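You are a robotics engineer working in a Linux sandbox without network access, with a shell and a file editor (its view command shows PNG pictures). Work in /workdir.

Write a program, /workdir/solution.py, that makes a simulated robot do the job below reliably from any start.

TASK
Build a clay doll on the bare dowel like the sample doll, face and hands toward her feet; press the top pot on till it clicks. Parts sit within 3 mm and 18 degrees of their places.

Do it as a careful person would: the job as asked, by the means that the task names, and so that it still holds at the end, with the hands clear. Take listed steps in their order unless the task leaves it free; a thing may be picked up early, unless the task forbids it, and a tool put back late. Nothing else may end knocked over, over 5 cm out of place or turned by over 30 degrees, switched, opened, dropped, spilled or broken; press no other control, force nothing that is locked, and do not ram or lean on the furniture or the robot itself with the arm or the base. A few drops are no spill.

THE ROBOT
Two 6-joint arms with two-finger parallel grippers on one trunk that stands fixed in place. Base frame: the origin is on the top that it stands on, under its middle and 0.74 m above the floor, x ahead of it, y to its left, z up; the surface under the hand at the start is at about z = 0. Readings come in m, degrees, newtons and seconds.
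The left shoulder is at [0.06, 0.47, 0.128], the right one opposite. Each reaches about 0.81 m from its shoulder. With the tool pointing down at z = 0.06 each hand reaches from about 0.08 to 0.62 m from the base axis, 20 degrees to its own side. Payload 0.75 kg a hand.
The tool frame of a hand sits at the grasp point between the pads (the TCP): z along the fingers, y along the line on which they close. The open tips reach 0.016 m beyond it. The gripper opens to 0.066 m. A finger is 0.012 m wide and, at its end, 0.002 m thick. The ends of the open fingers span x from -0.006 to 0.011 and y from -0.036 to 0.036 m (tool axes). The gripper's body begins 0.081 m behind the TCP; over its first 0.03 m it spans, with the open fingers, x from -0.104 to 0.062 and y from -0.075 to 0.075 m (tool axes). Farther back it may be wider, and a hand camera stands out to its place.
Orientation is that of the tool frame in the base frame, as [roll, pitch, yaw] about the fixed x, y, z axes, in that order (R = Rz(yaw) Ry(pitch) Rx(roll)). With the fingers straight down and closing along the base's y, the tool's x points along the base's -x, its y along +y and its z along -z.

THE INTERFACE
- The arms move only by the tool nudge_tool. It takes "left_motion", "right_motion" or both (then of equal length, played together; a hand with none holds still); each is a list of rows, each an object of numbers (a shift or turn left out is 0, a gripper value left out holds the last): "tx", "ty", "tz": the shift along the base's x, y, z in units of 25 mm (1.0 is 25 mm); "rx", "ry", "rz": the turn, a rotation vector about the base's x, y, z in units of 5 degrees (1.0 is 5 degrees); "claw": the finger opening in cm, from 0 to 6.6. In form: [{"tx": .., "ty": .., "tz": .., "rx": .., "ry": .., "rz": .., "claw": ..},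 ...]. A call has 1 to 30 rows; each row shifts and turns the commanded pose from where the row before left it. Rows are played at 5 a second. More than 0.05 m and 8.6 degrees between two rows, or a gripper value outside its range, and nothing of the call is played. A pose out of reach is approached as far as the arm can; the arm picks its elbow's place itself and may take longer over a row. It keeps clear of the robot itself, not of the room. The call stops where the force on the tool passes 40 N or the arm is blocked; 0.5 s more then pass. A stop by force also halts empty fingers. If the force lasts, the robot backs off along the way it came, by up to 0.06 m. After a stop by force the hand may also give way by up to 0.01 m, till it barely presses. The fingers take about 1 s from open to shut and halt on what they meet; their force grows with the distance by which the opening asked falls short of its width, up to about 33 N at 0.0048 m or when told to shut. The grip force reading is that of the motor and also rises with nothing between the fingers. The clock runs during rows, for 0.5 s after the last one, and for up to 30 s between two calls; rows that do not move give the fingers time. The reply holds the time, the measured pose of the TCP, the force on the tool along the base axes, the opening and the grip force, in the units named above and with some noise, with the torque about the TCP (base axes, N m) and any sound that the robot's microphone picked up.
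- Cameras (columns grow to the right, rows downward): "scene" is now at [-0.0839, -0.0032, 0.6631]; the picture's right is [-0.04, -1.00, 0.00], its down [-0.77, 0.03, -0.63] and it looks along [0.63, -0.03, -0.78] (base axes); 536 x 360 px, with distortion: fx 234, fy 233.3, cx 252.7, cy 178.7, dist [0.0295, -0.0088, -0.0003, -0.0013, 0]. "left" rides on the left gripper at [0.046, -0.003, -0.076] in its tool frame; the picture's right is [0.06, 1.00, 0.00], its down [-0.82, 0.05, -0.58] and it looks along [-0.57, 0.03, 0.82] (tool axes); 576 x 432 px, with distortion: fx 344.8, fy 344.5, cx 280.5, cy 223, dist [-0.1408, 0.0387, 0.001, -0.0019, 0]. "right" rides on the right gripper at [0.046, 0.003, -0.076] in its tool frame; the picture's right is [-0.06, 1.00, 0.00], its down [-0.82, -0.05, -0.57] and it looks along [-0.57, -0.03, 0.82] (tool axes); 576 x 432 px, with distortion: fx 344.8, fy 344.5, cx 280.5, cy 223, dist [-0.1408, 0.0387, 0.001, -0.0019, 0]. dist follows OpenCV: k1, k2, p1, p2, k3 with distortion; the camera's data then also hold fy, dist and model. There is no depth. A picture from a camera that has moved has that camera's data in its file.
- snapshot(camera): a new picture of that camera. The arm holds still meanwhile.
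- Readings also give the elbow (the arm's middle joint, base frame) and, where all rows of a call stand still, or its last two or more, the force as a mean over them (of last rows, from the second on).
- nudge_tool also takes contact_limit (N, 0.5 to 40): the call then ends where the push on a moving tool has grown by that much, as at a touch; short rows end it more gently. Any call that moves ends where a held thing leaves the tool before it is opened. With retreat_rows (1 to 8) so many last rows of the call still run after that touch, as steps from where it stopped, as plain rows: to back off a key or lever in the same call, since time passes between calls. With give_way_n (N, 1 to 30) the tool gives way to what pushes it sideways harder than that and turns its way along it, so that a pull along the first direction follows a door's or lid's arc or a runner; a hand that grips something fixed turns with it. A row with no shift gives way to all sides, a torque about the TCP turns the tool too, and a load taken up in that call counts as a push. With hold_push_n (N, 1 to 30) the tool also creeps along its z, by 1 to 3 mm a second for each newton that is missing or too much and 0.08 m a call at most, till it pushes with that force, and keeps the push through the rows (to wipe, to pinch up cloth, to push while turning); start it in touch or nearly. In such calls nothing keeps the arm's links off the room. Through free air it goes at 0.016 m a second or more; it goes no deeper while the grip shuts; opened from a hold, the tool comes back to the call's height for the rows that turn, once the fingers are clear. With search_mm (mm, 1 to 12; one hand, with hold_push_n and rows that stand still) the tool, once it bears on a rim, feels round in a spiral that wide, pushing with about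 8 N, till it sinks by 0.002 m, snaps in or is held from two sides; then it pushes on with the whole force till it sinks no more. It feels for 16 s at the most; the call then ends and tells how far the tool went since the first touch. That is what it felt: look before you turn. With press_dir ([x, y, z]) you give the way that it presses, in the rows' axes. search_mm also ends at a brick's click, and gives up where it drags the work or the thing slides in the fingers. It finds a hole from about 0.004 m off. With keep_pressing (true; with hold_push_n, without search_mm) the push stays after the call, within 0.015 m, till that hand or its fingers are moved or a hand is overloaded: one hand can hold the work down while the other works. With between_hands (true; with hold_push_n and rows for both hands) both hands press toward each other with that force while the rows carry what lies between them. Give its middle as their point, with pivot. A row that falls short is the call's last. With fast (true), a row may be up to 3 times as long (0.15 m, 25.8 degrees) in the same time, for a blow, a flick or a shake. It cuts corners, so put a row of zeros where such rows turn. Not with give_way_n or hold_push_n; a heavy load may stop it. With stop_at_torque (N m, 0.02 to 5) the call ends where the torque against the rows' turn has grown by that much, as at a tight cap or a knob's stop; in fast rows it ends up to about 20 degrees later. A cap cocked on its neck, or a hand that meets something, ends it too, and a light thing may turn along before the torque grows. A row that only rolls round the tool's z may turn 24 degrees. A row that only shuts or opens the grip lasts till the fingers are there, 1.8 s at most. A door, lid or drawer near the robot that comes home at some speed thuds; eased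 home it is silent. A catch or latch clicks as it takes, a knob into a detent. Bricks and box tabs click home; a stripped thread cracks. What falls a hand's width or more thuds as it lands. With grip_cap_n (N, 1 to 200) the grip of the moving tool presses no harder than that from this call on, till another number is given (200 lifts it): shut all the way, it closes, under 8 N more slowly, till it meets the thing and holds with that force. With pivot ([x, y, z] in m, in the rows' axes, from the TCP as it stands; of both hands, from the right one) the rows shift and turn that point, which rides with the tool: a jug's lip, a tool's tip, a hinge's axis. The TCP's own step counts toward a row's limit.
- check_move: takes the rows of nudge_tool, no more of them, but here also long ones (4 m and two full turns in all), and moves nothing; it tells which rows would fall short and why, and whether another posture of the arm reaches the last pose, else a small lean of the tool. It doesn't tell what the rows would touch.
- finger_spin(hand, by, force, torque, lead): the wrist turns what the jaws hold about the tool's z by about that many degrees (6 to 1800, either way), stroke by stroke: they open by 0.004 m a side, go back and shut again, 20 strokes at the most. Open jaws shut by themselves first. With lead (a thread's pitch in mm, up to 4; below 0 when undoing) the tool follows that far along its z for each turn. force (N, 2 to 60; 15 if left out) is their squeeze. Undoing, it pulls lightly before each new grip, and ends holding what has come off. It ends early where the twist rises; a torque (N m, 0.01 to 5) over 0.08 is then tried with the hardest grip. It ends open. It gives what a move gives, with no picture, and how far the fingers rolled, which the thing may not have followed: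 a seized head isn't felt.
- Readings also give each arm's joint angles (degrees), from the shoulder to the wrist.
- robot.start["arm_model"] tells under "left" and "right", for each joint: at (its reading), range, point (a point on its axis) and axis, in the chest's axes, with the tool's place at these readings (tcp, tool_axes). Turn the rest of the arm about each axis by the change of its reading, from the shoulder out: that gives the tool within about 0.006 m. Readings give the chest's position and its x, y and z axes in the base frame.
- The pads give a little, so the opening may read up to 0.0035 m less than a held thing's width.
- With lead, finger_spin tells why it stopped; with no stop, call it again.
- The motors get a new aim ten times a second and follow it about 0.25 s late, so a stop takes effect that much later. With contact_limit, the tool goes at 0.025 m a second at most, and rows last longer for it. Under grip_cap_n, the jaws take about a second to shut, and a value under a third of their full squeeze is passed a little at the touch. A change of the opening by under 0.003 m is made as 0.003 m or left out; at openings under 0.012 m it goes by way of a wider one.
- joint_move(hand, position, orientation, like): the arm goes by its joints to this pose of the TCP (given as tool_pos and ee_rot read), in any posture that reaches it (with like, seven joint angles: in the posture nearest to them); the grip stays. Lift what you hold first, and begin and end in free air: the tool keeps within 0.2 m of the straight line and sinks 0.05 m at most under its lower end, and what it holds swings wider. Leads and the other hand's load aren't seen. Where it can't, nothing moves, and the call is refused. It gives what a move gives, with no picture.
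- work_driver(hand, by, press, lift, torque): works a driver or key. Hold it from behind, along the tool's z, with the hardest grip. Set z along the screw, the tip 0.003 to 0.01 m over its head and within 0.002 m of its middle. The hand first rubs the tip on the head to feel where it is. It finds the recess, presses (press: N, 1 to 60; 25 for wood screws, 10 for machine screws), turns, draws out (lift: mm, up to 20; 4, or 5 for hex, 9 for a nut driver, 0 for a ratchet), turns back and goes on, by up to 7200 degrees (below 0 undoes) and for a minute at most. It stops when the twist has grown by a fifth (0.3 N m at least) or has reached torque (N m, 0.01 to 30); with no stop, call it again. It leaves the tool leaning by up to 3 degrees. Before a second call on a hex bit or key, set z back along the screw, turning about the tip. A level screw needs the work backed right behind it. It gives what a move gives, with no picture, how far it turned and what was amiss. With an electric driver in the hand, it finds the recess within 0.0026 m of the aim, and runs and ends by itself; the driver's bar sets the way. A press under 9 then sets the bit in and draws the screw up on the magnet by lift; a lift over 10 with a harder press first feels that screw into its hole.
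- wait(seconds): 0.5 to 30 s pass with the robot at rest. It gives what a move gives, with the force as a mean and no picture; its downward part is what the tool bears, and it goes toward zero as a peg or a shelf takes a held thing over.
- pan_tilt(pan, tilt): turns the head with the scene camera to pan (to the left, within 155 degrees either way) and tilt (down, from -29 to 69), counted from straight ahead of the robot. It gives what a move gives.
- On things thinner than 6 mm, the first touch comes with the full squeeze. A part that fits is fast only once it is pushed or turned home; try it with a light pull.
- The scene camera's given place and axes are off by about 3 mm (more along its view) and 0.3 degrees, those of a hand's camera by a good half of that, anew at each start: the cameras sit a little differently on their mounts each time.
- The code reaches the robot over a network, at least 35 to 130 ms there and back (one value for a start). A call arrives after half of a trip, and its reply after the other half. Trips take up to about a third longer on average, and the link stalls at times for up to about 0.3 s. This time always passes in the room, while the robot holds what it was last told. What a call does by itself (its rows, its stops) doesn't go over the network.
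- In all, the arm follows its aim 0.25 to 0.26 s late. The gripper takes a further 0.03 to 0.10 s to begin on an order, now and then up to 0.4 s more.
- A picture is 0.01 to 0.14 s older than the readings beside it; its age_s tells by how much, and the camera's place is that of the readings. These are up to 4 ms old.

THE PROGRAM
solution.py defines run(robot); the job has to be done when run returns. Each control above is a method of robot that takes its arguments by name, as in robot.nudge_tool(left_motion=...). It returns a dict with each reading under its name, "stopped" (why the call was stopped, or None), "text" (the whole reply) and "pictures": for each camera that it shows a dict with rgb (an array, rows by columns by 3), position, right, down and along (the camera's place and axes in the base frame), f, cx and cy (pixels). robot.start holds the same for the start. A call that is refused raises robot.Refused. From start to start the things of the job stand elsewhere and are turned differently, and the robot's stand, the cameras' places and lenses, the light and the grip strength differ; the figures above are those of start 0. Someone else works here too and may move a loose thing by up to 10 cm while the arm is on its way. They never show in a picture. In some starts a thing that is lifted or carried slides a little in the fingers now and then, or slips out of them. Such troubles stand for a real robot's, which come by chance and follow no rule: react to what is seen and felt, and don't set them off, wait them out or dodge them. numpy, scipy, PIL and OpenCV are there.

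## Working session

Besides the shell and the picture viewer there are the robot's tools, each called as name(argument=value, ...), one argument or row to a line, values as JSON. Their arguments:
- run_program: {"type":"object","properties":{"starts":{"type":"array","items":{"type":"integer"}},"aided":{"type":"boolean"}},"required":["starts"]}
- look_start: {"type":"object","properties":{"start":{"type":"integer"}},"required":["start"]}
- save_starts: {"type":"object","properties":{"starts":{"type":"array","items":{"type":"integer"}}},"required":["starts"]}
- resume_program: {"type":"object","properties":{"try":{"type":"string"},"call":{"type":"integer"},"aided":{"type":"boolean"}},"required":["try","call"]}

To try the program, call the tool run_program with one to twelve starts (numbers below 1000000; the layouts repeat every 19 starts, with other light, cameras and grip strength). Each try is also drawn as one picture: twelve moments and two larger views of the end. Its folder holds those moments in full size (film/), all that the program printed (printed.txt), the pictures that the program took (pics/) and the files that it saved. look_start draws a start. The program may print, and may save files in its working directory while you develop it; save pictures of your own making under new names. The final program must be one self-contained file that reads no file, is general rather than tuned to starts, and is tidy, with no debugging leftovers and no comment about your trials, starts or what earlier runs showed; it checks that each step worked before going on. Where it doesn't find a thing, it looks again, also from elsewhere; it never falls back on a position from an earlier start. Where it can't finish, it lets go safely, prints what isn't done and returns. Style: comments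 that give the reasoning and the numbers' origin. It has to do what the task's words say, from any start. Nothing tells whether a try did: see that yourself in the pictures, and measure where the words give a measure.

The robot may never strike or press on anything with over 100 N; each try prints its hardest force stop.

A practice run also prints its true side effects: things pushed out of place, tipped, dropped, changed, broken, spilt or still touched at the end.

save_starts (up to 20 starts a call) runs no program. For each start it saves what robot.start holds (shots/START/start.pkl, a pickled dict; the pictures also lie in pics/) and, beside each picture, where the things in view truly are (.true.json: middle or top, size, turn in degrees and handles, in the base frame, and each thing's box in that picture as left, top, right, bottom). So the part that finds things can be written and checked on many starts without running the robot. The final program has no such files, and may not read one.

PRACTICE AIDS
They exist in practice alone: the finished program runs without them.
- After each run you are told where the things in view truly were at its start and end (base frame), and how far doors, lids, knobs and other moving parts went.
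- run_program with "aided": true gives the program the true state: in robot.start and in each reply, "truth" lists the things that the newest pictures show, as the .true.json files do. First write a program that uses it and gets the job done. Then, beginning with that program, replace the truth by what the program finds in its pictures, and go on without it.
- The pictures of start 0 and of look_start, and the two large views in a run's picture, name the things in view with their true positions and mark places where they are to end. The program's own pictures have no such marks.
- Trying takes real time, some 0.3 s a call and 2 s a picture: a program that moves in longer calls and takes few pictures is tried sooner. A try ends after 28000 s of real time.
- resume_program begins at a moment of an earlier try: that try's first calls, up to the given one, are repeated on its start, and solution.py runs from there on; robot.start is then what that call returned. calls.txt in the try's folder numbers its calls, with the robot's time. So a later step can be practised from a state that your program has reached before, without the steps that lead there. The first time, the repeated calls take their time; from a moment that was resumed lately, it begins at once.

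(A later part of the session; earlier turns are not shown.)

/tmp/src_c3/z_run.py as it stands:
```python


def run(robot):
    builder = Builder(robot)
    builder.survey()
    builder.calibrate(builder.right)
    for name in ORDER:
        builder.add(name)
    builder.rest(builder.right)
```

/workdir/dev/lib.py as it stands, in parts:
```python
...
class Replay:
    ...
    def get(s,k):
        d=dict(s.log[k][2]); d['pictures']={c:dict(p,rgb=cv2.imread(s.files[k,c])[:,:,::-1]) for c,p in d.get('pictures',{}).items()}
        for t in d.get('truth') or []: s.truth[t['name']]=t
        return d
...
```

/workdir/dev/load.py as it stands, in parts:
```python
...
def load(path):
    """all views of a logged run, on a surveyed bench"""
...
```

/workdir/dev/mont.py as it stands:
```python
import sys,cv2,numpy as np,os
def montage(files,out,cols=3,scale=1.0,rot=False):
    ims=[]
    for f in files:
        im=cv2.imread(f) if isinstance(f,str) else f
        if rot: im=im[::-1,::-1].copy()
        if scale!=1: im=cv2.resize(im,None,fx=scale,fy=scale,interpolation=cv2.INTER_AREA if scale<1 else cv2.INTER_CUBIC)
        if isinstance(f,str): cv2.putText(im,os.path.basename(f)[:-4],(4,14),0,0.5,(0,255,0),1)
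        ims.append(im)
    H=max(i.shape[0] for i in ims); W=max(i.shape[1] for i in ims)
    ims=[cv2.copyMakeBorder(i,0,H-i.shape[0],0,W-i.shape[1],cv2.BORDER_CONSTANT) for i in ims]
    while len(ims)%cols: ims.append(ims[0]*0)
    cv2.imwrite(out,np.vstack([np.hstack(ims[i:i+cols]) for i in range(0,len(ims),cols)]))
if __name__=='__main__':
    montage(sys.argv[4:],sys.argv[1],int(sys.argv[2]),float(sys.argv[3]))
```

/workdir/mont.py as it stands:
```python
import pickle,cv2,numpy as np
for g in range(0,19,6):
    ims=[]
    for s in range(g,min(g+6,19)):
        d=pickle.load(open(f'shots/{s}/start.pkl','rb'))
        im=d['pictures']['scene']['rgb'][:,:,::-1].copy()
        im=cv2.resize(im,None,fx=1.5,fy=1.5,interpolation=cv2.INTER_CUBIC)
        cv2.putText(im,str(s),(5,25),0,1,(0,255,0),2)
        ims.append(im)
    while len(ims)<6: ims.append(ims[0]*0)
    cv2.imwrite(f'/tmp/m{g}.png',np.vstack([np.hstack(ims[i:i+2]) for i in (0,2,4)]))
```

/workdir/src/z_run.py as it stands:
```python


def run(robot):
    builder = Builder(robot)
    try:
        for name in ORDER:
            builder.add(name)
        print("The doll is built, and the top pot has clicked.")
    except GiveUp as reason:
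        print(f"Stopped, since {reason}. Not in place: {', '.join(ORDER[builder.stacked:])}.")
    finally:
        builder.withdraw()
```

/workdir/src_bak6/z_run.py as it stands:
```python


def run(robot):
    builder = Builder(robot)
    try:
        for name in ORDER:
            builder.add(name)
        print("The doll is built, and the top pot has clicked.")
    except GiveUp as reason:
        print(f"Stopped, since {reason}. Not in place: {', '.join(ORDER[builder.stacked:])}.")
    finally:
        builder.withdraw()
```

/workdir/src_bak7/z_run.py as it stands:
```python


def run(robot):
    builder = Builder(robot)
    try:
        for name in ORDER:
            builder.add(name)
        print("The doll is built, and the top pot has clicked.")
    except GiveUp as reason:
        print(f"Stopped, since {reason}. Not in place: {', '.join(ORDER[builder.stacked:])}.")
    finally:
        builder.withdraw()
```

run_program(
  starts=[100,101,102,103,104,105,106,107,108,109,110,111],
)

```text
start 100: the program ran to its end; ended at 877 s after 548 calls; force stops 0; side effects: none; picture: runs/035_start100/film.png
truly, at the start (base frame, m): doll skirt middle [0.327, 0.08, 0.025], turned -169.0 degrees; doll frill middle [0.042, 0.123, 0.014], turned -150.0 degrees; doll bodice middle [0.285, -0.251, 0.027], turned -145.0 degrees; doll necklace middle [0.275, -0.07, 0.014], turned 90.0 degrees; doll head middle [0.305, 0.187, 0.027], turned 51.0 degrees; pot pad middle [0.37, -0.009, 0.005], turned -117.0 degrees; large water pot middle [0.18, -0.07, 0.025], turned 90.0 degrees; small water pot middle [0.212, -0.132, 0.022], turned -7.0 degrees; sample doll middle [0.188, 0.265, 0.122], turned 90.0 degrees; narrow project board middle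 [0.225, 0.03, 0.005], turned 90.0 degrees; doll stand middle [0.185, 0.03, 0.115], turned 90.0 degrees
truly, at the end (base frame, m): doll skirt middle [0.186, 0.027, 0.042], turned -52.0 degrees; doll frill middle [0.186, 0.028, 0.073], turned -162.0 degrees; doll bodice middle [0.192, 0.028, 0.105], turned 93.0 degrees; doll head middle [0.179, 0.028, 0.15], turned 86.0 degrees; pot pad middle [0.186, 0.027, 0.172], turned -45.0 degrees; large water pot middle [0.186, 0.027, 0.193], turned 55.0 degrees; small water pot middle [0.186, 0.027, 0.222], turned -119.0 degrees; sample doll middle [0.188, 0.265, 0.122], turned 90.0 degrees
The doll is built, and the top pot has clicked.
calls 549 cpu 76

start 101: the program ran to its end; ended at 969 s after 691 calls; force stops 0; side effects: none; picture: runs/035_start101/film.png
truly, at the start (base frame, m): doll skirt middle [0.242, -0.253, 0.017], turned 13.0 degrees; doll frill middle [0.46, 0.204, 0.023], turned -123.0 degrees; doll bodice middle [0.499, -0.206, 0.02], turned -54.0 degrees; doll necklace middle [0.427, 0.0, 0.014], turned -74.0 degrees; doll head middle [0.5, -0.095, 0.018], turned -15.0 degrees; pot pad middle [0.521, -0.01, 0.005], turned 102.0 degrees; large water pot middle [0.351, -0.074, 0.025], turned -53.0 degrees; small water pot middle [0.346, -0.218, 0.022], turned -2.0 degrees; doll stand middle [0.335, 0.03, 0.115], turned 90.0 degrees; narrow project board middle [0.375, 0.03, 0.005], turned 90.0 degrees; sample doll middle [0.338, 0.265, 0.122], turned 90.0 degrees
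truly, at the end (base frame, m): doll skirt middle [0.337, 0.031, 0.042], turned 20.0 degrees; doll frill middle [0.337, 0.032, 0.073], turned -7.0 degrees; doll bodice middle [0.343, 0.032, 0.105], turned 94.0 degrees; doll head middle [0.331, 0.031, 0.15], turned 92.0 degrees; large water pot middle [0.337, 0.031, 0.193], turned -3.0 degrees; small water pot middle [0.337, 0.031, 0.222], turned -109.0 degrees; sample doll middle [0.338, 0.265, 0.122], turned 90.0 degrees
Trying again, since the pad is no longer where it was.
The doll is built, and the top pot has clicked.
calls 692 cpu 81

start 102: the program ran to its end; ended at 794 s after 544 calls; force stops 0; side effects: none; picture: runs/035_start102/film.png
truly, at the start (base frame, m): doll skirt middle [0.386, -0.142, 0.023], turned 89.0 degrees; doll frill middle [0.119, 0.025, 0.014], turned 52.0 degrees; doll bodice middle [0.314, -0.238, 0.027], turned 131.0 degrees; doll necklace middle [0.34, -0.041, 0.014], turned -161.0 degrees; doll head middle [0.407, 0.112, 0.018], turned -69.0 degrees; pot pad middle [0.116, -0.124, 0.005], turned 6.0 degrees; large water pot middle [0.23, -0.07, 0.025], turned 90.0 degrees; small water pot middle [0.248, -0.14, 0.022], turned 5.0 degrees; doll stand middle [0.235, 0.03, 0.115], turned 90.0 degrees; narrow project board middle [0.275, 0.03, 0.005], turned 90.0 degrees; sample doll middle [0.238, 0.265, 0.122], turned 90.0 degrees
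truly, at the end (base frame, m): doll skirt middle [0.236, 0.031, 0.042], turned 149.0 degrees; doll frill middle [0.236, 0.03, 0.073], turned -19.0 degrees; doll bodice middle [0.242, 0.031, 0.105], turned 93.0 degrees; doll head middle [0.23, 0.031, 0.15], turned 81.0 degrees; large water pot middle [0.236, 0.031, 0.193], turned 62.0 degrees; small water pot middle [0.236, 0.031, 0.222], turned -80.0 degrees; sample doll middle [0.237, 0.265, 0.122], turned 90.0 degrees
The doll is built, and the top pot has clicked.
calls 545 cpu 78

start 103: the program ran to its end; ended at 806 s after 517 calls; force stops 0; side effects: none; picture: runs/035_start103/film.png
truly, at the start (base frame, m): doll skirt middle [0.134, -0.14, 0.026], turned -173.0 degrees; doll frill middle [0.362, 0.112, 0.014], turned 47.0 degrees; doll bodice middle [0.022, -0.157, 0.018], turned -57.0 degrees; doll necklace middle [0.294, -0.05, 0.014], turned 180.0 degrees; doll head middle [0.253, 0.119, 0.027], turned -98.0 degrees; pot pad middle [0.373, -0.042, 0.005], turned -138.0 degrees; large water pot middle [0.085, 0.015, 0.016], turned -102.0 degrees; small water pot middle [0.251, -0.243, 0.022], turned 20.0 degrees; doll stand middle [0.185, 0.03, 0.115], turned 90.0 degrees; narrow project board middle [0.225, 0.03, 0.005], turned 90.0 degrees; sample doll middle [0.188, 0.265, 0.122], turned 90.0 degrees
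truly, at the end (base frame, m): doll skirt middle [0.182, 0.028, 0.042], turned 39.0 degrees; doll frill middle [0.182, 0.027, 0.073], turned -30.0 degrees; doll bodice middle [0.189, 0.028, 0.105], turned 88.0 degrees; doll necklace middle [0.182, 0.028, 0.127], turned -146.0 degrees; doll head middle [0.176, 0.028, 0.15], turned 90.0 degrees; large water pot middle [0.182, 0.028, 0.193], turned 99.0 degrees; small water pot middle [0.182, 0.028, 0.222], turned 173.0 degrees; sample doll middle [0.187, 0.265, 0.122], turned 90.0 degrees
The doll is built, and the top pot has clicked.
calls 518 cpu 78

start 104: the program ran to its end; ended at 128 s after 71 calls; force stops 0; side effects: doll skirt is still touched; picture: runs/035_start104/film.png
truly, at the start (base frame, m): doll skirt middle [0.117, -0.076, 0.017], turned 73.0 degrees; doll frill middle [0.432, -0.132, 0.02], turned -171.0 degrees; doll bodice middle [0.196, -0.017, 0.018], turned 91.0 degrees; doll necklace middle [0.366, -0.079, 0.014], turned 37.0 degrees; doll head middle [0.463, 0.15, 0.018], turned 43.0 degrees; pot pad middle [0.455, 0.033, 0.005], turned 21.0 degrees; large water pot middle [0.28, -0.07, 0.025], turned 90.0 degrees; small water pot middle [0.414, -0.213, 0.022], turned 92.0 degrees; sample doll middle [0.288, 0.265, 0.122], turned 90.0 degrees; doll stand middle [0.285, 0.03, 0.115], turned 90.0 degrees; narrow project board middle [0.325, 0.03, 0.005], turned 90.0 degrees
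truly, at the end (base frame, m): doll skirt middle [-0.066, -0.039, 0.027], turned -148.0 degrees; doll frill middle [0.432, -0.132, 0.02], turned -171.0 degrees; doll bodice middle [0.204, -0.008, 0.018], turned 80.0 degrees; doll necklace middle [0.366, -0.079, 0.014], turned 37.0 degrees; doll head middle [0.463, 0.15, 0.018], turned 43.0 degrees; pot pad middle [0.455, 0.033, 0.005], turned 21.0 degrees; large water pot middle [0.28, -0.07, 0.025], turned 90.0 degrees; small water pot middle [0.414, -0.213, 0.022], turned 92.0 degrees; sample doll middle [0.288, 0.265, 0.122], turned 90.0 degrees
Trying again, since the right arm was stopped: stopped in row 24 (right hand): the held thing left the tool; the commanded pose is now the measured one.
Trying again, since no way to grip the skirt.

    ~~~~~~~~~~~~^^
  File "solution.py", line 1207, in refresh
    if score > 0.3 and self.spot(thing.name, [view], thing.centre, 0.015)[1] < score / 2:
                       ~~~~~~~~~^^^^^^^^^^^^^^^^^^^^^^^^^^^^^^^^^^^^^^^^^
  File "solution.py", line 1034, in spot
    return feet[score.argmax()], score.max()
                ~~~~~~~~~~~~^^
ValueError: attempt to get argmax of an empty sequence

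calls 72 cpu 12

start 105: the program ran to its end; ended at 883 s after 573 calls; force stops 0; side effects: none; picture: runs/035_start105/film.png
truly, at the start (base frame, m): doll skirt middle [0.525, 0.081, 0.017], turned 115.0 degrees; doll frill middle [0.35, 0.13, 0.023], turned -156.0 degrees; doll bodice middle [0.211, -0.113, 0.018], turned 97.0 degrees; doll necklace middle [0.433, 0.008, 0.014], turned 108.0 degrees; doll head middle [0.443, -0.085, 0.027], turned 0.0 degrees; pot pad middle [0.437, 0.115, 0.014], turned -135.0 degrees; large water pot middle [0.365, -0.076, 0.025], turned 29.0 degrees; small water pot middle [0.502, -0.267, 0.013], turned -81.0 degrees; sample doll middle [0.338, 0.265, 0.122], turned 90.0 degrees; doll stand middle [0.335, 0.03, 0.115], turned 90.0 degrees; narrow project board middle [0.375, 0.03, 0.005], turned 90.0 degrees
truly, at the end (base frame, m): doll skirt middle [0.337, 0.03, 0.042], turned 71.0 degrees; doll frill middle [0.337, 0.03, 0.073], turned -167.0 degrees; doll bodice middle [0.343, 0.031, 0.105], turned 93.0 degrees; doll necklace middle [0.336, 0.03, 0.127], turned 57.0 degrees; doll head middle [0.33, 0.03, 0.15], turned 92.0 degrees; pot pad middle [0.336, 0.031, 0.172], turned 141.0 degrees; large water pot middle [0.337, 0.031, 0.193], turned 70.0 degrees; small water pot middle [0.337, 0.031, 0.222], turned -17.0 degrees; sample doll middle [0.338, 0.265, 0.122], turned 90.0 degrees
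Trying again, since the bodice is no longer where it was.
The doll is built, and the top pot has clicked.
calls 574 cpu 74

start 106: the program ran to its end; ended at 1262 s after 607 calls; force stops 0; side effects: none; picture: runs/035_start106/film.png
truly, at the start (base frame, m): doll skirt middle [0.37, -0.029, 0.017], turned -58.0 degrees; doll frill middle [0.295, 0.111, 0.023], turned -170.0 degrees; doll bodice middle [0.306, -0.222, 0.027], turned -1.0 degrees; doll necklace middle [0.275, -0.07, 0.014], turned 90.0 degrees; doll head middle [0.294, 0.216, 0.027], turned -90.0 degrees; pot pad middle [0.08, 0.047, 0.005], turned 6.0 degrees; large water pot middle [0.215, -0.069, 0.025], turned 36.0 degrees; small water pot middle [0.313, -0.116, 0.022], turned -90.0 degrees; sample doll middle [0.188, 0.265, 0.122], turned 90.0 degrees; narrow project board middle [0.225, 0.03, 0.005], turned 90.0 degrees; doll stand middle [0.185, 0.03, 0.115], turned 90.0 degrees
truly, at the end (base frame, m): doll skirt middle [0.185, 0.032, 0.042], turned -13.0 degrees; doll frill middle [0.185, 0.032, 0.073], turned -178.0 degrees; doll bodice middle [0.191, 0.032, 0.105], turned 91.0 degrees; doll necklace middle [0.185, 0.031, 0.128], turned 32.0 degrees; doll head middle [0.293, 0.216, 0.027], turned -91.0 degrees; pot pad middle [0.08, 0.047, 0.005], turned 6.0 degrees; large water pot middle [0.215, -0.069, 0.025], turned 36.0 degrees; small water pot middle [0.313, -0.116, 0.022], turned -90.0 degrees; sample doll middle [0.188, 0.265, 0.122], turned 90.0 degrees
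Trying again, since the head could not be made out.
Trying again, since the head could not be made out.
Trying again, since the head could not be made out.
Trying again, since the head could not be made out.
Trying again, since the head could not be made out.
Trying again, since the head could not be made out.
Trying again, since the head could not be made out.
Trying again, since the head could not be made out.
Trying again, since the head could not be made out.
Stopped, since the head could not be made out. Not in place: head, pad, large pot, small pot.
calls 608 cpu 55

start 107: the program ran to its end; ended at 773 s after 525 calls; force stops 0; side effects: none; picture: runs/035_start107/film.png
truly, at the start (base frame, m): doll skirt middle [0.372, -0.257, 0.017], turned -21.0 degrees; doll frill middle [0.201, 0.066, 0.023], turned 65.0 degrees; doll bodice middle [0.145, -0.266, 0.027], turned -113.0 degrees; doll necklace middle [0.106, -0.059, 0.005], turned 113.0 degrees; doll head middle [0.306, -0.059, 0.027], turned 135.0 degrees; pot pad middle [0.246, -0.215, 0.014], turned -32.0 degrees; large water pot middle [0.164, -0.16, 0.025], turned 33.0 degrees; small water pot middle [0.131, -0.357, 0.022], turned -106.0 degrees; sample doll middle [0.188, 0.165, 0.122], turned 90.0 degrees
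truly, at the end (base frame, m): doll skirt middle [0.183, -0.071, 0.042], turned -134.0 degrees; doll frill middle [0.183, -0.071, 0.073], turned -39.0 degrees; doll bodice middle [0.189, -0.071, 0.105], turned 86.0 degrees; doll head middle [0.176, -0.071, 0.15], turned 94.0 degrees; pot pad middle [0.182, -0.071, 0.172], turned -42.0 degrees; large water pot middle [0.183, -0.071, 0.193], turned 61.0 degrees; small water pot middle [0.183, -0.071, 0.222], turned 57.0 degrees; sample doll middle [0.187, 0.165, 0.122], turned 90.0 degrees
The doll is built, and the top pot has clicked.
calls 526 cpu 67

start 108: the program ran to its end; ended at 735 s after 496 calls; force stops 0; side effects: none; picture: runs/035_start108/film.png
truly, at the start (base frame, m): doll skirt middle [0.161, -0.16, 0.022], turned -74.0 degrees; doll frill middle [0.418, -0.036, 0.014], turned 33.0 degrees; doll bodice middle [0.36, -0.321, 0.027], turned -33.0 degrees; doll necklace middle [0.158, -0.088, 0.005], turned 50.0 degrees; doll head middle [0.43, 0.155, 0.018], turned 3.0 degrees; pot pad middle [0.418, -0.154, 0.005], turned 114.0 degrees; large water pot middle [0.268, -0.109, 0.025], turned 146.0 degrees; small water pot middle [0.089, -0.213, 0.013], turned 136.0 degrees; doll stand middle [0.235, -0.02, 0.115], turned 90.0 degrees; narrow project board middle [0.275, -0.02, 0.005], turned 90.0 degrees; sample doll middle [0.238, 0.215, 0.122], turned 90.0 degrees
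truly, at the end (base frame, m): doll skirt middle [0.233, -0.023, 0.042], turned 164.0 degrees; doll frill middle [0.234, -0.023, 0.073], turned -71.0 degrees; doll bodice middle [0.24, -0.023, 0.105], turned 92.0 degrees; doll head middle [0.228, -0.023, 0.15], turned 91.0 degrees; pot pad middle [0.234, -0.023, 0.172], turned -139.0 degrees; large water pot middle [0.234, -0.023, 0.193], turned 55.0 degrees; small water pot middle [0.234, -0.023, 0.222], turned 167.0 degrees; sample doll middle [0.237, 0.215, 0.122], turned 90.0 degrees
The doll is built, and the top pot has clicked.
calls 497 cpu 64

start 109: the program ran to its end; ended at 899 s after 610 calls; force stops 0; side effects: none; picture: runs/035_start109/film.png
truly, at the start (base frame, m): doll skirt middle [0.459, -0.239, 0.017], turned 105.0 degrees; doll frill middle [0.413, 0.102, 0.023], turned -152.0 degrees; doll bodice middle [0.475, -0.111, 0.018], turned -101.0 degrees; doll necklace middle [0.401, 0.009, 0.014], turned -77.0 degrees; doll head middle [0.219, 0.131, 0.018], turned -100.0 degrees; pot pad middle [0.285, -0.183, 0.014], turned -97.0 degrees; large water pot middle [0.212, -0.13, 0.019], turned 124.0 degrees; small water pot middle [0.465, -0.02, 0.013], turned -165.0 degrees; doll stand middle [0.285, -0.02, 0.115], turned 90.0 degrees; narrow project board middle [0.325, -0.02, 0.005], turned 90.0 degrees; sample doll middle [0.288, 0.215, 0.122], turned 90.0 degrees
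truly, at the end (base frame, m): doll skirt middle [0.284, -0.022, 0.042], turned -25.0 degrees; doll frill middle [0.283, -0.022, 0.073], turned -64.0 degrees; doll bodice middle [0.29, -0.022, 0.105], turned 88.0 degrees; doll necklace middle [0.284, -0.022, 0.127], turned -144.0 degrees; doll head middle [0.277, -0.021, 0.15], turned 89.0 degrees; pot pad middle [0.284, -0.022, 0.172], turned 129.0 degrees; large water pot middle [0.283, -0.021, 0.193], turned 34.0 degrees; small water pot middle [0.283, -0.022, 0.222], turned -134.0 degrees; sample doll middle [0.287, 0.215, 0.122], turned 90.0 degrees
Trying again, since the stand and its feet could not be made out.
The doll is built, and the top pot has clicked.
calls 611 cpu 83

start 110: the program ran to its end; ended at 821 s after 575 calls; force stops 0; side effects: none; picture: runs/035_start110/film.png
truly, at the start (base frame, m): doll skirt middle [0.256, -0.163, 0.026], turned 72.0 degrees; doll frill middle [0.168, -0.03, 0.014], turned 171.0 degrees; doll bodice middle [0.345, -0.187, 0.027], turned -69.0 degrees; doll necklace middle [0.377, -0.032, 0.014], turned 78.0 degrees; doll head middle [0.463, 0.101, 0.018], turned -48.0 degrees; pot pad middle [0.454, -0.125, 0.005], turned 111.0 degrees; large water pot middle [0.28, -0.07, 0.025], turned 90.0 degrees; small water pot middle [0.483, 0.006, 0.013], turned 97.0 degrees; doll stand middle [0.285, 0.03, 0.115], turned 90.0 degrees; narrow project board middle [0.325, 0.03, 0.005], turned 90.0 degrees; sample doll middle [0.288, 0.265, 0.122], turned 90.0 degrees
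truly, at the end (base frame, m): doll skirt middle [0.287, 0.031, 0.042], turned 100.0 degrees; doll frill middle [0.287, 0.03, 0.073], turned 149.0 degrees; doll bodice middle [0.293, 0.03, 0.105], turned 93.0 degrees; doll head middle [0.28, 0.03, 0.15], turned 92.0 degrees; pot pad middle [0.287, 0.03, 0.172], turned -177.0 degrees; large water pot middle [0.287, 0.03, 0.193], turned 134.0 degrees; small water pot middle [0.287, 0.03, 0.222], turned 139.0 degrees; sample doll middle [0.288, 0.265, 0.122], turned 90.0 degrees
Trying again, since the hand did not get to the bodice.
The doll is built, and the top pot has clicked.
calls 576 cpu 78

start 111: the program ran to its end; ended at 880 s after 579 calls; force stops 0; side effects: none; picture: runs/035_start111/film.png
truly, at the start (base frame, m): doll skirt middle [0.18, -0.15, 0.026], turned 90.0 degrees; doll frill middle [0.326, -0.085, 0.022], turned -158.0 degrees; doll bodice middle [0.365, -0.289, 0.018], turned -59.0 degrees; doll necklace middle [0.305, 0.062, 0.014], turned 78.0 degrees; doll head middle [0.143, 0.136, 0.027], turned 14.0 degrees; pot pad middle [0.066, -0.228, 0.005], turned -164.0 degrees; large water pot middle [0.18, -0.07, 0.025], turned 90.0 degrees; small water pot middle [0.379, -0.188, 0.013], turned -22.0 degrees; narrow project board middle [0.225, 0.03, 0.005], turned 90.0 degrees; doll stand middle [0.185, 0.03, 0.115], turned 90.0 degrees; sample doll middle [0.188, 0.265, 0.122], turned 90.0 degrees
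truly, at the end (base frame, m): doll skirt middle [0.183, 0.033, 0.042], turned -124.0 degrees; doll frill middle [0.183, 0.033, 0.073], turned -43.0 degrees; doll bodice middle [0.19, 0.034, 0.105], turned 93.0 degrees; doll necklace middle [0.183, 0.033, 0.127], turned 63.0 degrees; doll head middle [0.177, 0.033, 0.15], turned 90.0 degrees; large water pot middle [0.183, 0.033, 0.193], turned 153.0 degrees; small water pot middle [0.183, 0.033, 0.222], turned -140.0 degrees; sample doll middle [0.187, 0.265, 0.122], turned 90.0 degrees
The doll is built, and the top pot has clicked.
calls 580 cpu 79
```

```bash
cd /workdir; cat runs/035_start104/notes.txt; cat runs/035_start104/calls.txt | cut -c1-220 | tail -40; ls runs/035_start104 runs/035_start104/film
```

```text
3 stock  [0.7 1.2 0.5 0.0 0.2 -0.1]
4 stock  [0.3 -2.2 -0.2 0.1 -0.2 -0.3]
7 stock  [0.1 -0.9 0.6 -0.1 -0.4 -0.2]
9 stock  [-0.7 -1.1 -3.6 -0.6 0.0 -0.1]
11 stock  [1.0 0.2 -0.8 -0.0 -0.1 0.1]
13 stock  [-0.2 0.3 -0.9 -0.5 -0.0 -0.3]
15 stock  [-0.6 -0.9 -2.1 -0.4 0.1 -0.0]
17 stock  [0.6 0.9 1.2 0.4 0.0 0.0]
19 stock  [-0.3 -0.2 -5.0 -0.3 0.3 -0.0]
21 stock  [0.2 -0.3 -1.7 -0.4 0.4 -0.2]
22 calibrated right [90.3 71.4 80.3 26.0 86.7 83.2 89.8 62.7 69.2] [0.2 0.2 -0.1 -1.5 3.1 2.5]
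23 stock  [-1.1 0.1 -1.3 -0.3 0.1 0.3]
25 stock  [-2.2 0.1 -1.0 -0.3 -0.0 0.0]
26 feet stand 0.96 [283.0 33.6 8.7] tilt 0.0 yaw -1 moved [0.1 -0.0 0.2 0.0 -0.0 6.6]
28 stock  [0.2 0.7 -2.3 -0.2 -0.2 -0.6]
30 stock  [0.3 0.4 -1.3 -0.0 -0.0 -0.3]
31 posed skirt 0.74 [114.6 -71.2 0.7] tilt 0.0 yaw -9 moved [-0.4 0.3 0.7 -0.0 -0.0 -0.9]
31 chose skirt right 35.00 141.04
33 stock  [-1.7 -0.9 -3.1 -0.3 -0.2 0.4]
34 near skirt 0.89 [114.4 -71.4 0.6] tilt 0.0 yaw -9 moved [-0.3 -0.2 -0.1 -0.0 -0.0 -0.2]
35 stock  [-2.6 -1.1 -2.0 -0.1 0.1 0.1]
36 near skirt 0.78 [114.6 -71.8 0.6] tilt 0.0 yaw -9 moved [-0.1 -0.6 -0.2 -0.0 -0.0 0.1]
43 at skirt [-0.8 0.1 -0.4 -0.0 -0.0 0.8]
44 gripped skirt 56.40
46 fits skirt 0.45 [50.9 57.5 58.7] [0.5 -0.1 0.3 0.8 2.8 0.5]
46 held skirt 0.59 [115.7 -72.2 24.5] tilt 3.2 yaw -11 moved [0.0 0.0 0.0 0.0 0.0 0.0]
47 TROUBLE skirt the right arm was stopped: stopped in row 24 (right hand): the held thing left the tool; the commanded pose is now the measured one
54 stock  [-1.8 1.3 -2.3 -0.0 0.0 0.5]
55 moved bodice [190.0 -13.0 0.0] [202.0 2.0 0.0] 0.58
57 stock  [0.2 -2.1 -3.9 -0.2 0.0 -0.1]
59 stock  [-0.4 -1.2 -1.5 -0.1 -0.0 0.4]
61 stock  [-0.6 0.9 -1.9 0.1 0.1 0.6]
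63 stock  [3.6 -1.8 -2.4 -0.7 -0.0 -0.1]
65 stock  [1.3 -0.5 -1.9 -0.2 0.3 0.5]
66 posed skirt 0.85 [-79.8 -19.3 31.9] tilt 101.4 yaw -172 moved [-15.6 -1.5 3.3 1.5 20.6 24.0]
66 TROUBLE skirt no way to grip the skirt
70 stock  [-0.3 2.1 -1.5 0.1 0.0 0.3]
32 56.3 s nudge_tool
33 60.1 s nudge_tool
34 60.1 s snapshot
35 61.6 s nudge_tool
36 61.6 s snapshot
37 61.7 s check_move
38 63.9 s nudge_tool
39 65.4 s nudge_tool
40 66.6 s nudge_tool
41 67.5 s nudge_tool
42 68.5 s nudge_tool
43 69.4 s nudge_tool
44 70.9 s nudge_tool
45 72.9 s nudge_tool
46 72.9 s snapshot
47 78.9 s nudge_tool
48 80.2 s nudge_tool
49 81.2 s nudge_tool
50 82.7 s nudge_tool
51 85.1 s nudge_tool
52 87.4 s nudge_tool
53 88.8 s nudge_tool
54 93.6 s nudge_tool
55 93.6 s snapshot
56 94.1 s snapshot
57 99.6 s nudge_tool
58 99.6 s snapshot
59 102.0 s nudge_tool
60 102.1 s snapshot
61 107.7 s nudge_tool
62 107.7 s snapshot
63 113.2 s nudge_tool
64 113.3 s snapshot
65 116.1 s nudge_tool
66 116.1 s snapshot
67 118.5 s nudge_tool
68 120.9 s nudge_tool
69 122.2 s nudge_tool
70 128.0 s nudge_tool
71 128.1 s snapshot
runs/035_start104:
calls.txt
dump.pkl
film
film.png
log.pkl
n026_feet_stand0.jpg
n026_feet_stand1.jpg
n031_posed_skirt0.jpg
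n031_posed_skirt1.jpg
n034_near_skirt0.jpg
n036_near_skirt0.jpg
n046_held_skirt0.jpg
n066_posed_skirt0.jpg
n066_posed_skirt1.jpg
notes.txt
pics
printed.txt
solution.py
states.pkl

runs/035_start104/film:
00_0s.png
01_12s.png
02_25s.png
03_44s.png
04_55s.png
05_65s.png
06_85s.png
07_94s.png
08_100s.png
09_108s.png
10_122s.png
11_128s.png
```

View /workdir/runs/035_start104/film.png

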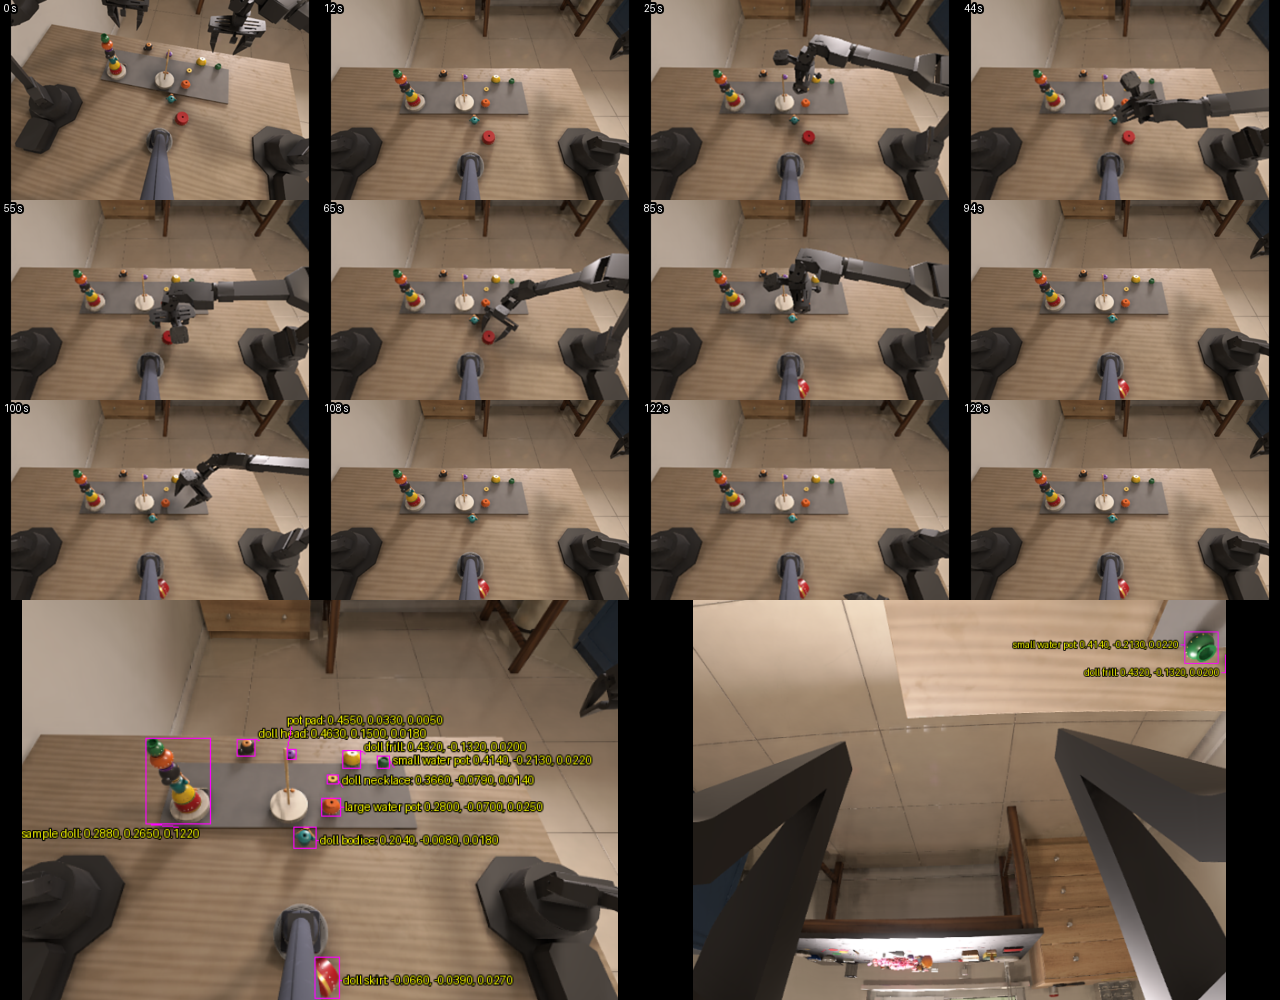

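```bash
cd /workdir && cat dev/st.py; python3 - <<'E'
import pickle, numpy as np
L=pickle.load(open('runs/035_start104/log.pkl','rb'))
for k in range(43,54):
    n,a,d=L[k]
    print(k,n,len(a.get('right_motion',[])), d.get('right_tool_pos'), d.get('right_ee_rot'), d.get('right_grip_width'), d.get('right_gripper_force'), d.get('right_contact_force'), d.get('stopped'))
print(L[47][2]['text'][:1500])
p=np.array(L[46][2]['right_tool_pos']) if 'right_tool_pos' in L[46][2] else np.array(L[45][2]['right_tool_pos'])
for i,r in enumerate(L[47][1]['right_motion']):
    p=p+0.025*np.array([r.get('tx',0),r.get('ty',0),r.get('tz',0)]); print(i+1,np.round(p*1000),np.round(5*np.array([r.get('rx',0),r.get('ry',0),r.get('rz',0)]),1))
E
```

```text
exec(open('/workdir/dev/lib.py').read())
exec(open('/workdir/src/z_run.py').read()); exec(open('/workdir/dev/tail.py').read())
def note(*a): print(*a)
import base64,types
def state(run,k):
    S=pickle.load(open(f'runs/{run}/states.pkl','rb'))
    return restore(types.SimpleNamespace(start=None),base64.b64encode(pickle.dumps(S[k if k>=0 else sorted(S)[k]])))
43 nudge_tool 2 [0.1247, -0.0752, 0.0143] [-174.5, 53.3, -35.4] 0.066 0.0 [-2.3, -3.4, 2.1] None
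44 nudge_tool 1 [0.125, -0.0741, 0.0151] [-173.9, 53.5, -35.0] 0.0564 30.9 [-0.9, -0.5, 1.6] None
45 nudge_tool 7 [0.1254, -0.0743, 0.0401] [-174.2, 53.4, -36.1] 0.0564 30.9 [1.4, 2.1, -5.4] None
46 snapshot 0 None None None None None None
47 nudge_tool 30 [0.1831, -0.0262, 0.1325] [176.7, 2.6, -88.5] 0.0 24.3 [0.2, 2.4, 0.6] stopped in row 24 (right hand): the held thing left the tool; the commanded pose is now the measured one
48 nudge_tool 4 [0.1831, -0.0262, 0.1324] [176.7, 2.6, -88.5] 0.0 24.3 [0.4, 2.4, 1.2] None
49 nudge_tool 2 [0.1832, -0.0257, 0.1324] [176.7, 2.7, -88.5] 0.0 23.8 [1.0, 2.3, 1.6] None
50 nudge_tool 1 [0.183, -0.0257, 0.1324] [176.6, 2.8, -88.6] 0.066 0.2 [0.5, 3.7, 2.0] None
51 nudge_tool 9 [0.1834, -0.026, 0.1736] [176.4, 2.3, -88.1] 0.066 0.0 [-0.2, -0.2, -3.4] None
52 nudge_tool 9 [0.1833, -0.0264, 0.2328] [176.1, 2.2, -87.8] 0.066 0.1 [-4.0, -11.1, -5.2] None
53 nudge_tool 0 [0.1834, -0.0261, 0.2329] [176.1, 2.2, -87.8] 0.066 0.1 [-0.8, -4.5, -1.5] None
time: 78.9
left_tool_pos: [0.2989, 0.4984, 0.2986]
left_ee_rot: [180.0, 20.2, 179.9]
left_contact_force: [1.0, 0.7, 0.1]
left_torque: [-0.02, 0.01, 0.05]
left_grip_width: 0.066
left_gripper_force: 0.0
left_joint angles: [-9.5, -33.9, 0.0, 109.2, 3.3, 84.8, -9.4]
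left_elbow: [-0.0559, 0.4509, 0.4102]
right_tool_pos: [0.1831, -0.0262, 0.1325]
right_ee_rot: [176.7, 2.6, -88.5]
right_contact_force: [0.2, 2.4, 0.6]
right_torque: [-0.07, 0.1, 0.02]
right_grip_width: 0.0
right_gripper_force: 24.3
right_joint angles: [72.8, 20.5, 0.0, 80.4, 4.1, 77.8, -19.6]
right_elbow: [0.1079, -0.316, 0.3882]
right joints allow a turn about the tool's z of: [190.0, -150.0]
chest position: [0.0002, -0.0001, 0.128]
chest axes: [[1.0, 0.0, 0.0], [0.0, 1.0, 0.0], [0.0, 0.0, 1.0]]
head pan, tilt: [-0.1, 58.1]
stopped in row 24 (right hand): the held thing left the tool; the commanded pose is now the measured one
1 [123. -72.  34.] [-2.1  0.8  0.3]
2 [121. -69.  38.] [-2.9  0.9  0.5]
3 [119. -67.  42.] [-3.1  0.6  0.3]
4 [118. -65.  45.] [-3.2  0.3  0.1]
5 [118. -63.  48.] [-3.3  0.  -0.1]
6 [118. -61.  51.] [-3.3 -0.3 -0.4]
7 [119. -59.  54.] [-3.4 -0.6 -0.6]
8 [121. -58.  58.] [-3.4 -0.9 -0.9]
9 [123. -56.  61.] [-3.3 -1.1 -1.2]
10 [125. -54.  65.] [-3.1 -1.3 -1.4]
11 [129. -52.  68.] [-2.9 -1.5 -1.7]
12 [132. -50.  72.] [-2.7 -1.7 -1.9]
13 [136. -48.  76.] [-2.5 -1.8 -2. ]
14 [140. -46.  80.] [-2.3 -1.9 -2.2]
15 [145. -44.  85.] [-2.  -2.  -2.4]
16 [149. -42.  89.] [-1.8 -2.1 -2.5]
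17 [154. -39.  95.] [-1.6 -2.1 -2.6]
18 [159. -37. 100.] [-1.4 -2.2 -2.7]
19 [164. -35. 105.] [-1.2 -2.2 -2.8]
20 [168. -32. 111.] [-0.9 -2.2 -2.9]
21 [173. -30. 117.] [-0.7 -2.2 -3. ]
22 [178. -28. 124.] [-0.5 -2.2 -3. ]
23 [183. -25. 131.] [-0.3 -2.2 -3.1]
24 [187. -23. 137.] [-0.2 -2.1 -3.1]
25 [192. -21. 145.] [ 0.  -2.1 -3.1]
26 [196. -19. 152.] [ 0.2 -2.1 -3.2]
27 [200. -17. 159.] [ 0.4 -2.1 -3.2]
28 [205. -15. 167.] [ 0.5 -2.  -3.2]
29 [208. -13. 175.] [ 0.7 -2.  -3.2]
30 [212. -11. 183.] [ 0.8 -1.9 -3.2]
```

```bash
cd /workdir && grep -v stock runs/035_start106/notes.txt | awk '$1>270' | head -40; ls runs/035_start106 | grep head | head -20
```

```text
271 posed head 0.12 [-52.0 -415.7 -0.4] tilt 0.0 yaw -118 moved [0.8 -1.1 -0.4 0.0 -0.0 2.7]
279 TROUBLE head the head could not be made out
316 TROUBLE head the head could not be made out
349 TROUBLE head the head could not be made out
382 TROUBLE head the head could not be made out
395 posed head 0.10 [-43.2 -421.3 0.2] tilt 0.0 yaw -81 moved [1.1 -2.7 0.2 0.0 -0.0 2.7]
411 posed head 0.10 [-43.1 -420.9 0.1] tilt 0.0 yaw -84 moved [-0.7 -1.9 0.1 0.0 -0.0 -1.7]
419 posed head 0.19 [-73.1 -417.5 18.6] tilt 83.0 yaw 6 moved [2.4 0.5 -1.1 0.9 -7.0 -2.8]
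419 TROUBLE head the head could not be made out
448 posed head 0.12 [-54.5 -417.1 0.0] tilt 0.0 yaw -131 moved [0.2 -3.4 0.0 -0.0 0.0 -4.0]
456 TROUBLE head the head could not be made out
493 TROUBLE head the head could not be made out
506 posed head 0.10 [-50.6 -415.9 0.3] tilt 0.0 yaw -117 moved [-1.0 -2.5 0.3 -0.0 0.0 -2.6]
530 TROUBLE head the head could not be made out
568 TROUBLE head the head could not be made out
605 posed head 0.08 [-40.8 -426.3 -0.3] tilt 0.0 yaw -72 moved [-2.2 -1.9 -0.3 -0.0 -0.0 -5.4]
605 TROUBLE head the head could not be made out
n271_posed_head0.jpg
n271_posed_head1.jpg
n395_posed_head0.jpg
n395_posed_head1.jpg
n411_posed_head0.jpg
n411_posed_head1.jpg
n419_posed_head0.jpg
n419_posed_head1.jpg
n448_posed_head0.jpg
n448_posed_head1.jpg
n506_posed_head0.jpg
n506_posed_head1.jpg
n605_posed_head0.jpg
n605_posed_head1.jpg
```

```bash
cd /workdir && cat dev/lib.py | head -60; ls runs/035_start106/pics | head -30; grep -v stock runs/035_start106/notes.txt | awk '$1>225 && $1<272' | tail -8; sed -n 245,282p runs/035_start106/calls.txt | tr '\n' ';'
```

```text
import pickle,json,os,sys,glob,time
sys.path.insert(0,'/workdir/dev')
for _f in sorted(glob.glob('/workdir/src/[a-y]_*.py')): exec(compile(open(_f).read(),_f,'exec'))
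from mont import montage
np.set_printoptions(precision=2,suppress=True,linewidth=200)
TN={'doll skirt':'skirt','doll frill':'frill','doll bodice':'bodice','doll necklace':'necklace','doll head':'head','pot pad':'pad','large water pot':'large pot','small water pot':'small pot','doll stand':'stand','sample doll':'sample','narrow project board':'board'}
def truth(T):
    o={}
    for t in T:
        n=TN.get(t['name'])
        if n is None: continue
        R=turn(2,(t['yaw']-90)*DEG); off={'head':-.0065,'bodice':.0065,'sample':.0025}.get(n,0)
        c=np.array(t['centre'])-R[:3,0]*off; c[2]=t['foot_top_z'][0] if t['tilt']<2 else c[2]-HEIGHTS.get(n,0)/2
        o[n]=Thing(n,shift(*c)@R,STANDING); o[n].tilt=t['tilt']
    return o
def picture(v,s=1,gamma=.8): return cv2.resize((255*np.clip(v.rgb[:,:,::-1]/2.2,0,1)**gamma).astype('u1'),None,fx=s,fy=s,interpolation=cv2.INTER_CUBIC)
def overlay(v,s=1.5,things=None,crop=None,flip=True,pad=25):
    im=picture(v,s); index,drawn=v.paint(v.things if things is None else things); box=[]
    for k,(t,p,c,l) in enumerate(drawn):
        _,at,n=v.outline(index,drawn,k)
        if crop is not None and (t is crop or t.name==crop): box.append(v.pixels(l))
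        for u in at: cv2.circle(im,(int((u[0]+.5)*s*16-8),int((u[1]+.5)*s*16-8)),10,(0,255,0) if p.colour not in('green','teal') else (255,0,255),-1,cv2.LINE_AA,4)
    if crop is not None:
        if not box: return None
        b=np.vstack(box); a=np.clip((b.min(0)-pad)*s,0,None).astype(int); b=np.clip((b.max(0)+pad)*s,0,None).astype(int); im=im[a[1]:b[1],a[0]:b[0]]
        if im.size==0: return None
    return im[::-1,::-1].copy() if flip and v.f>300 else im
class Done(BaseException): pass
class Replay:
    class Refused(Exception): pass
    def __init__(s,path,stop=None):
        s.path=path if path.startswith('runs') else 'runs/'+path; s.log=pickle.load(open(s.path+'/log.pkl','rb')); s.k=0; s.stop=stop; s.truth={}
        F=sorted((f for f in glob.glob(s.path+'/pics/*.png') if '/000_' not in f),key=lambda f:int(os.path.basename(f).split('_')[0])); s.files={(0,c):f'{s.path}/pics/000_{c}.png' for c in('scene','left','right')}
        s.files.update(zip([(k,c) for k,l in enumerate(s.log) if k for c in l[2].get('pictures',{})],F))
        s.start=s.get(0)
    def get(s,k):
        d=dict(s.log[k][2]); d['pictures']={c:dict(p,rgb=cv2.imread(s.files[k,c])[:,:,::-1]) for c,p in d.get('pictures',{}).items()}
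        for t in d.get('truth') or []: s.truth[t['name']]=t
        return d
    def __getattr__(s,n):
        if n.startswith('_'): raise AttributeError(n)
        def f(**k):
            s.k+=1
            if s.k>=len(s.log) or s.k==s.stop: raise Done('end')
            if s.log[s.k][0]!=n: raise Done(f'diverged at {s.k}: {n} for {s.log[s.k][0]}')
            return s.get(s.k)
        return f

def note(*a): pass
000_left.json
000_left.png
000_right.json
000_right.png
000_scene.json
000_scene.png
007_scene.json
007_scene.png
010_right.json
010_right.png
012_right.json
012_right.png
014_right.json
014_right.png
017_right.json
017_right.png
019_right.json
019_right.png
022_right.json
022_right.png
024_right.json
024_right.png
027_right.json
027_right.png
030_right.json
030_right.png
032_right.json
032_right.png
033_scene.json
033_scene.png
242 down necklace 120.25 [-0.2 -0.4 4.6] -1.87
243 down necklace 116.87 [-1.0 -1.8 -1.7] 1.39
251 feet stand 0.96 [180.8 38.4 9.2] tilt 0.1 yaw -2 moved [0.3 -0.1 -0.2 0.0 0.0 -0.5]
253 placed necklace 0.84 [180.3 38.1 123.6] tilt 0.8 yaw -7 moved [-0.2 -0.4 0.2 0.8 -0.2 -5.2]
253 rel necklace [-0.2 -0.4 0.2 0.8 -0.1 -5.2]
253 placed bodice 0.80 [180.8 38.5 87.0] tilt 1.3 yaw 1 moved [0.2 0.5 -0.4 -0.8 -0.9 2.7]
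253 yaw bodice 2.70
271 posed head 0.12 [-52.0 -415.7 -0.4] tilt 0.0 yaw -118 moved [0.8 -1.1 -0.4 0.0 -0.0 2.7]
245 332.7 s nudge_tool;246 335.1 s nudge_tool;247 336.4 s nudge_tool;248 338.1 s nudge_tool;249 338.2 s snapshot;250 341.0 s nudge_tool;251 341.1 s snapshot;252 343.7 s nudge_tool;253 343.8 s snapshot;254 346.0 s snapshot;255 351.4 s nudge_tool;256 351.5 s snapshot;257 354.2 s nudge_tool;258 354.3 s snapshot;259 356.5 s nudge_tool;260 356.6 s snapshot;261 359.4 s nudge_tool;262 359.4 s snapshot;263 366.1 s nudge_tool;264 368.4 s nudge_tool;265 369.6 s nudge_tool;266 369.7 s snapshot;267 376.4 s nudge_tool;268 378.9 s nudge_tool;269 378.9 s snapshot;270 381.7 s nudge_tool;271 381.8 s snapshot;272 390.3 s nudge_tool;273 394.2 s nudge_tool;274 394.3 s snapshot;275 401.0 s nudge_tool;276 403.5 s nudge_tool;277 403.6 s snapshot;278 406.4 s nudge_tool;279 406.4 s snapshot;280 407.8 s nudge_tool;281 410.2 s nudge_tool;282 411.5 s nudge_tool;
```

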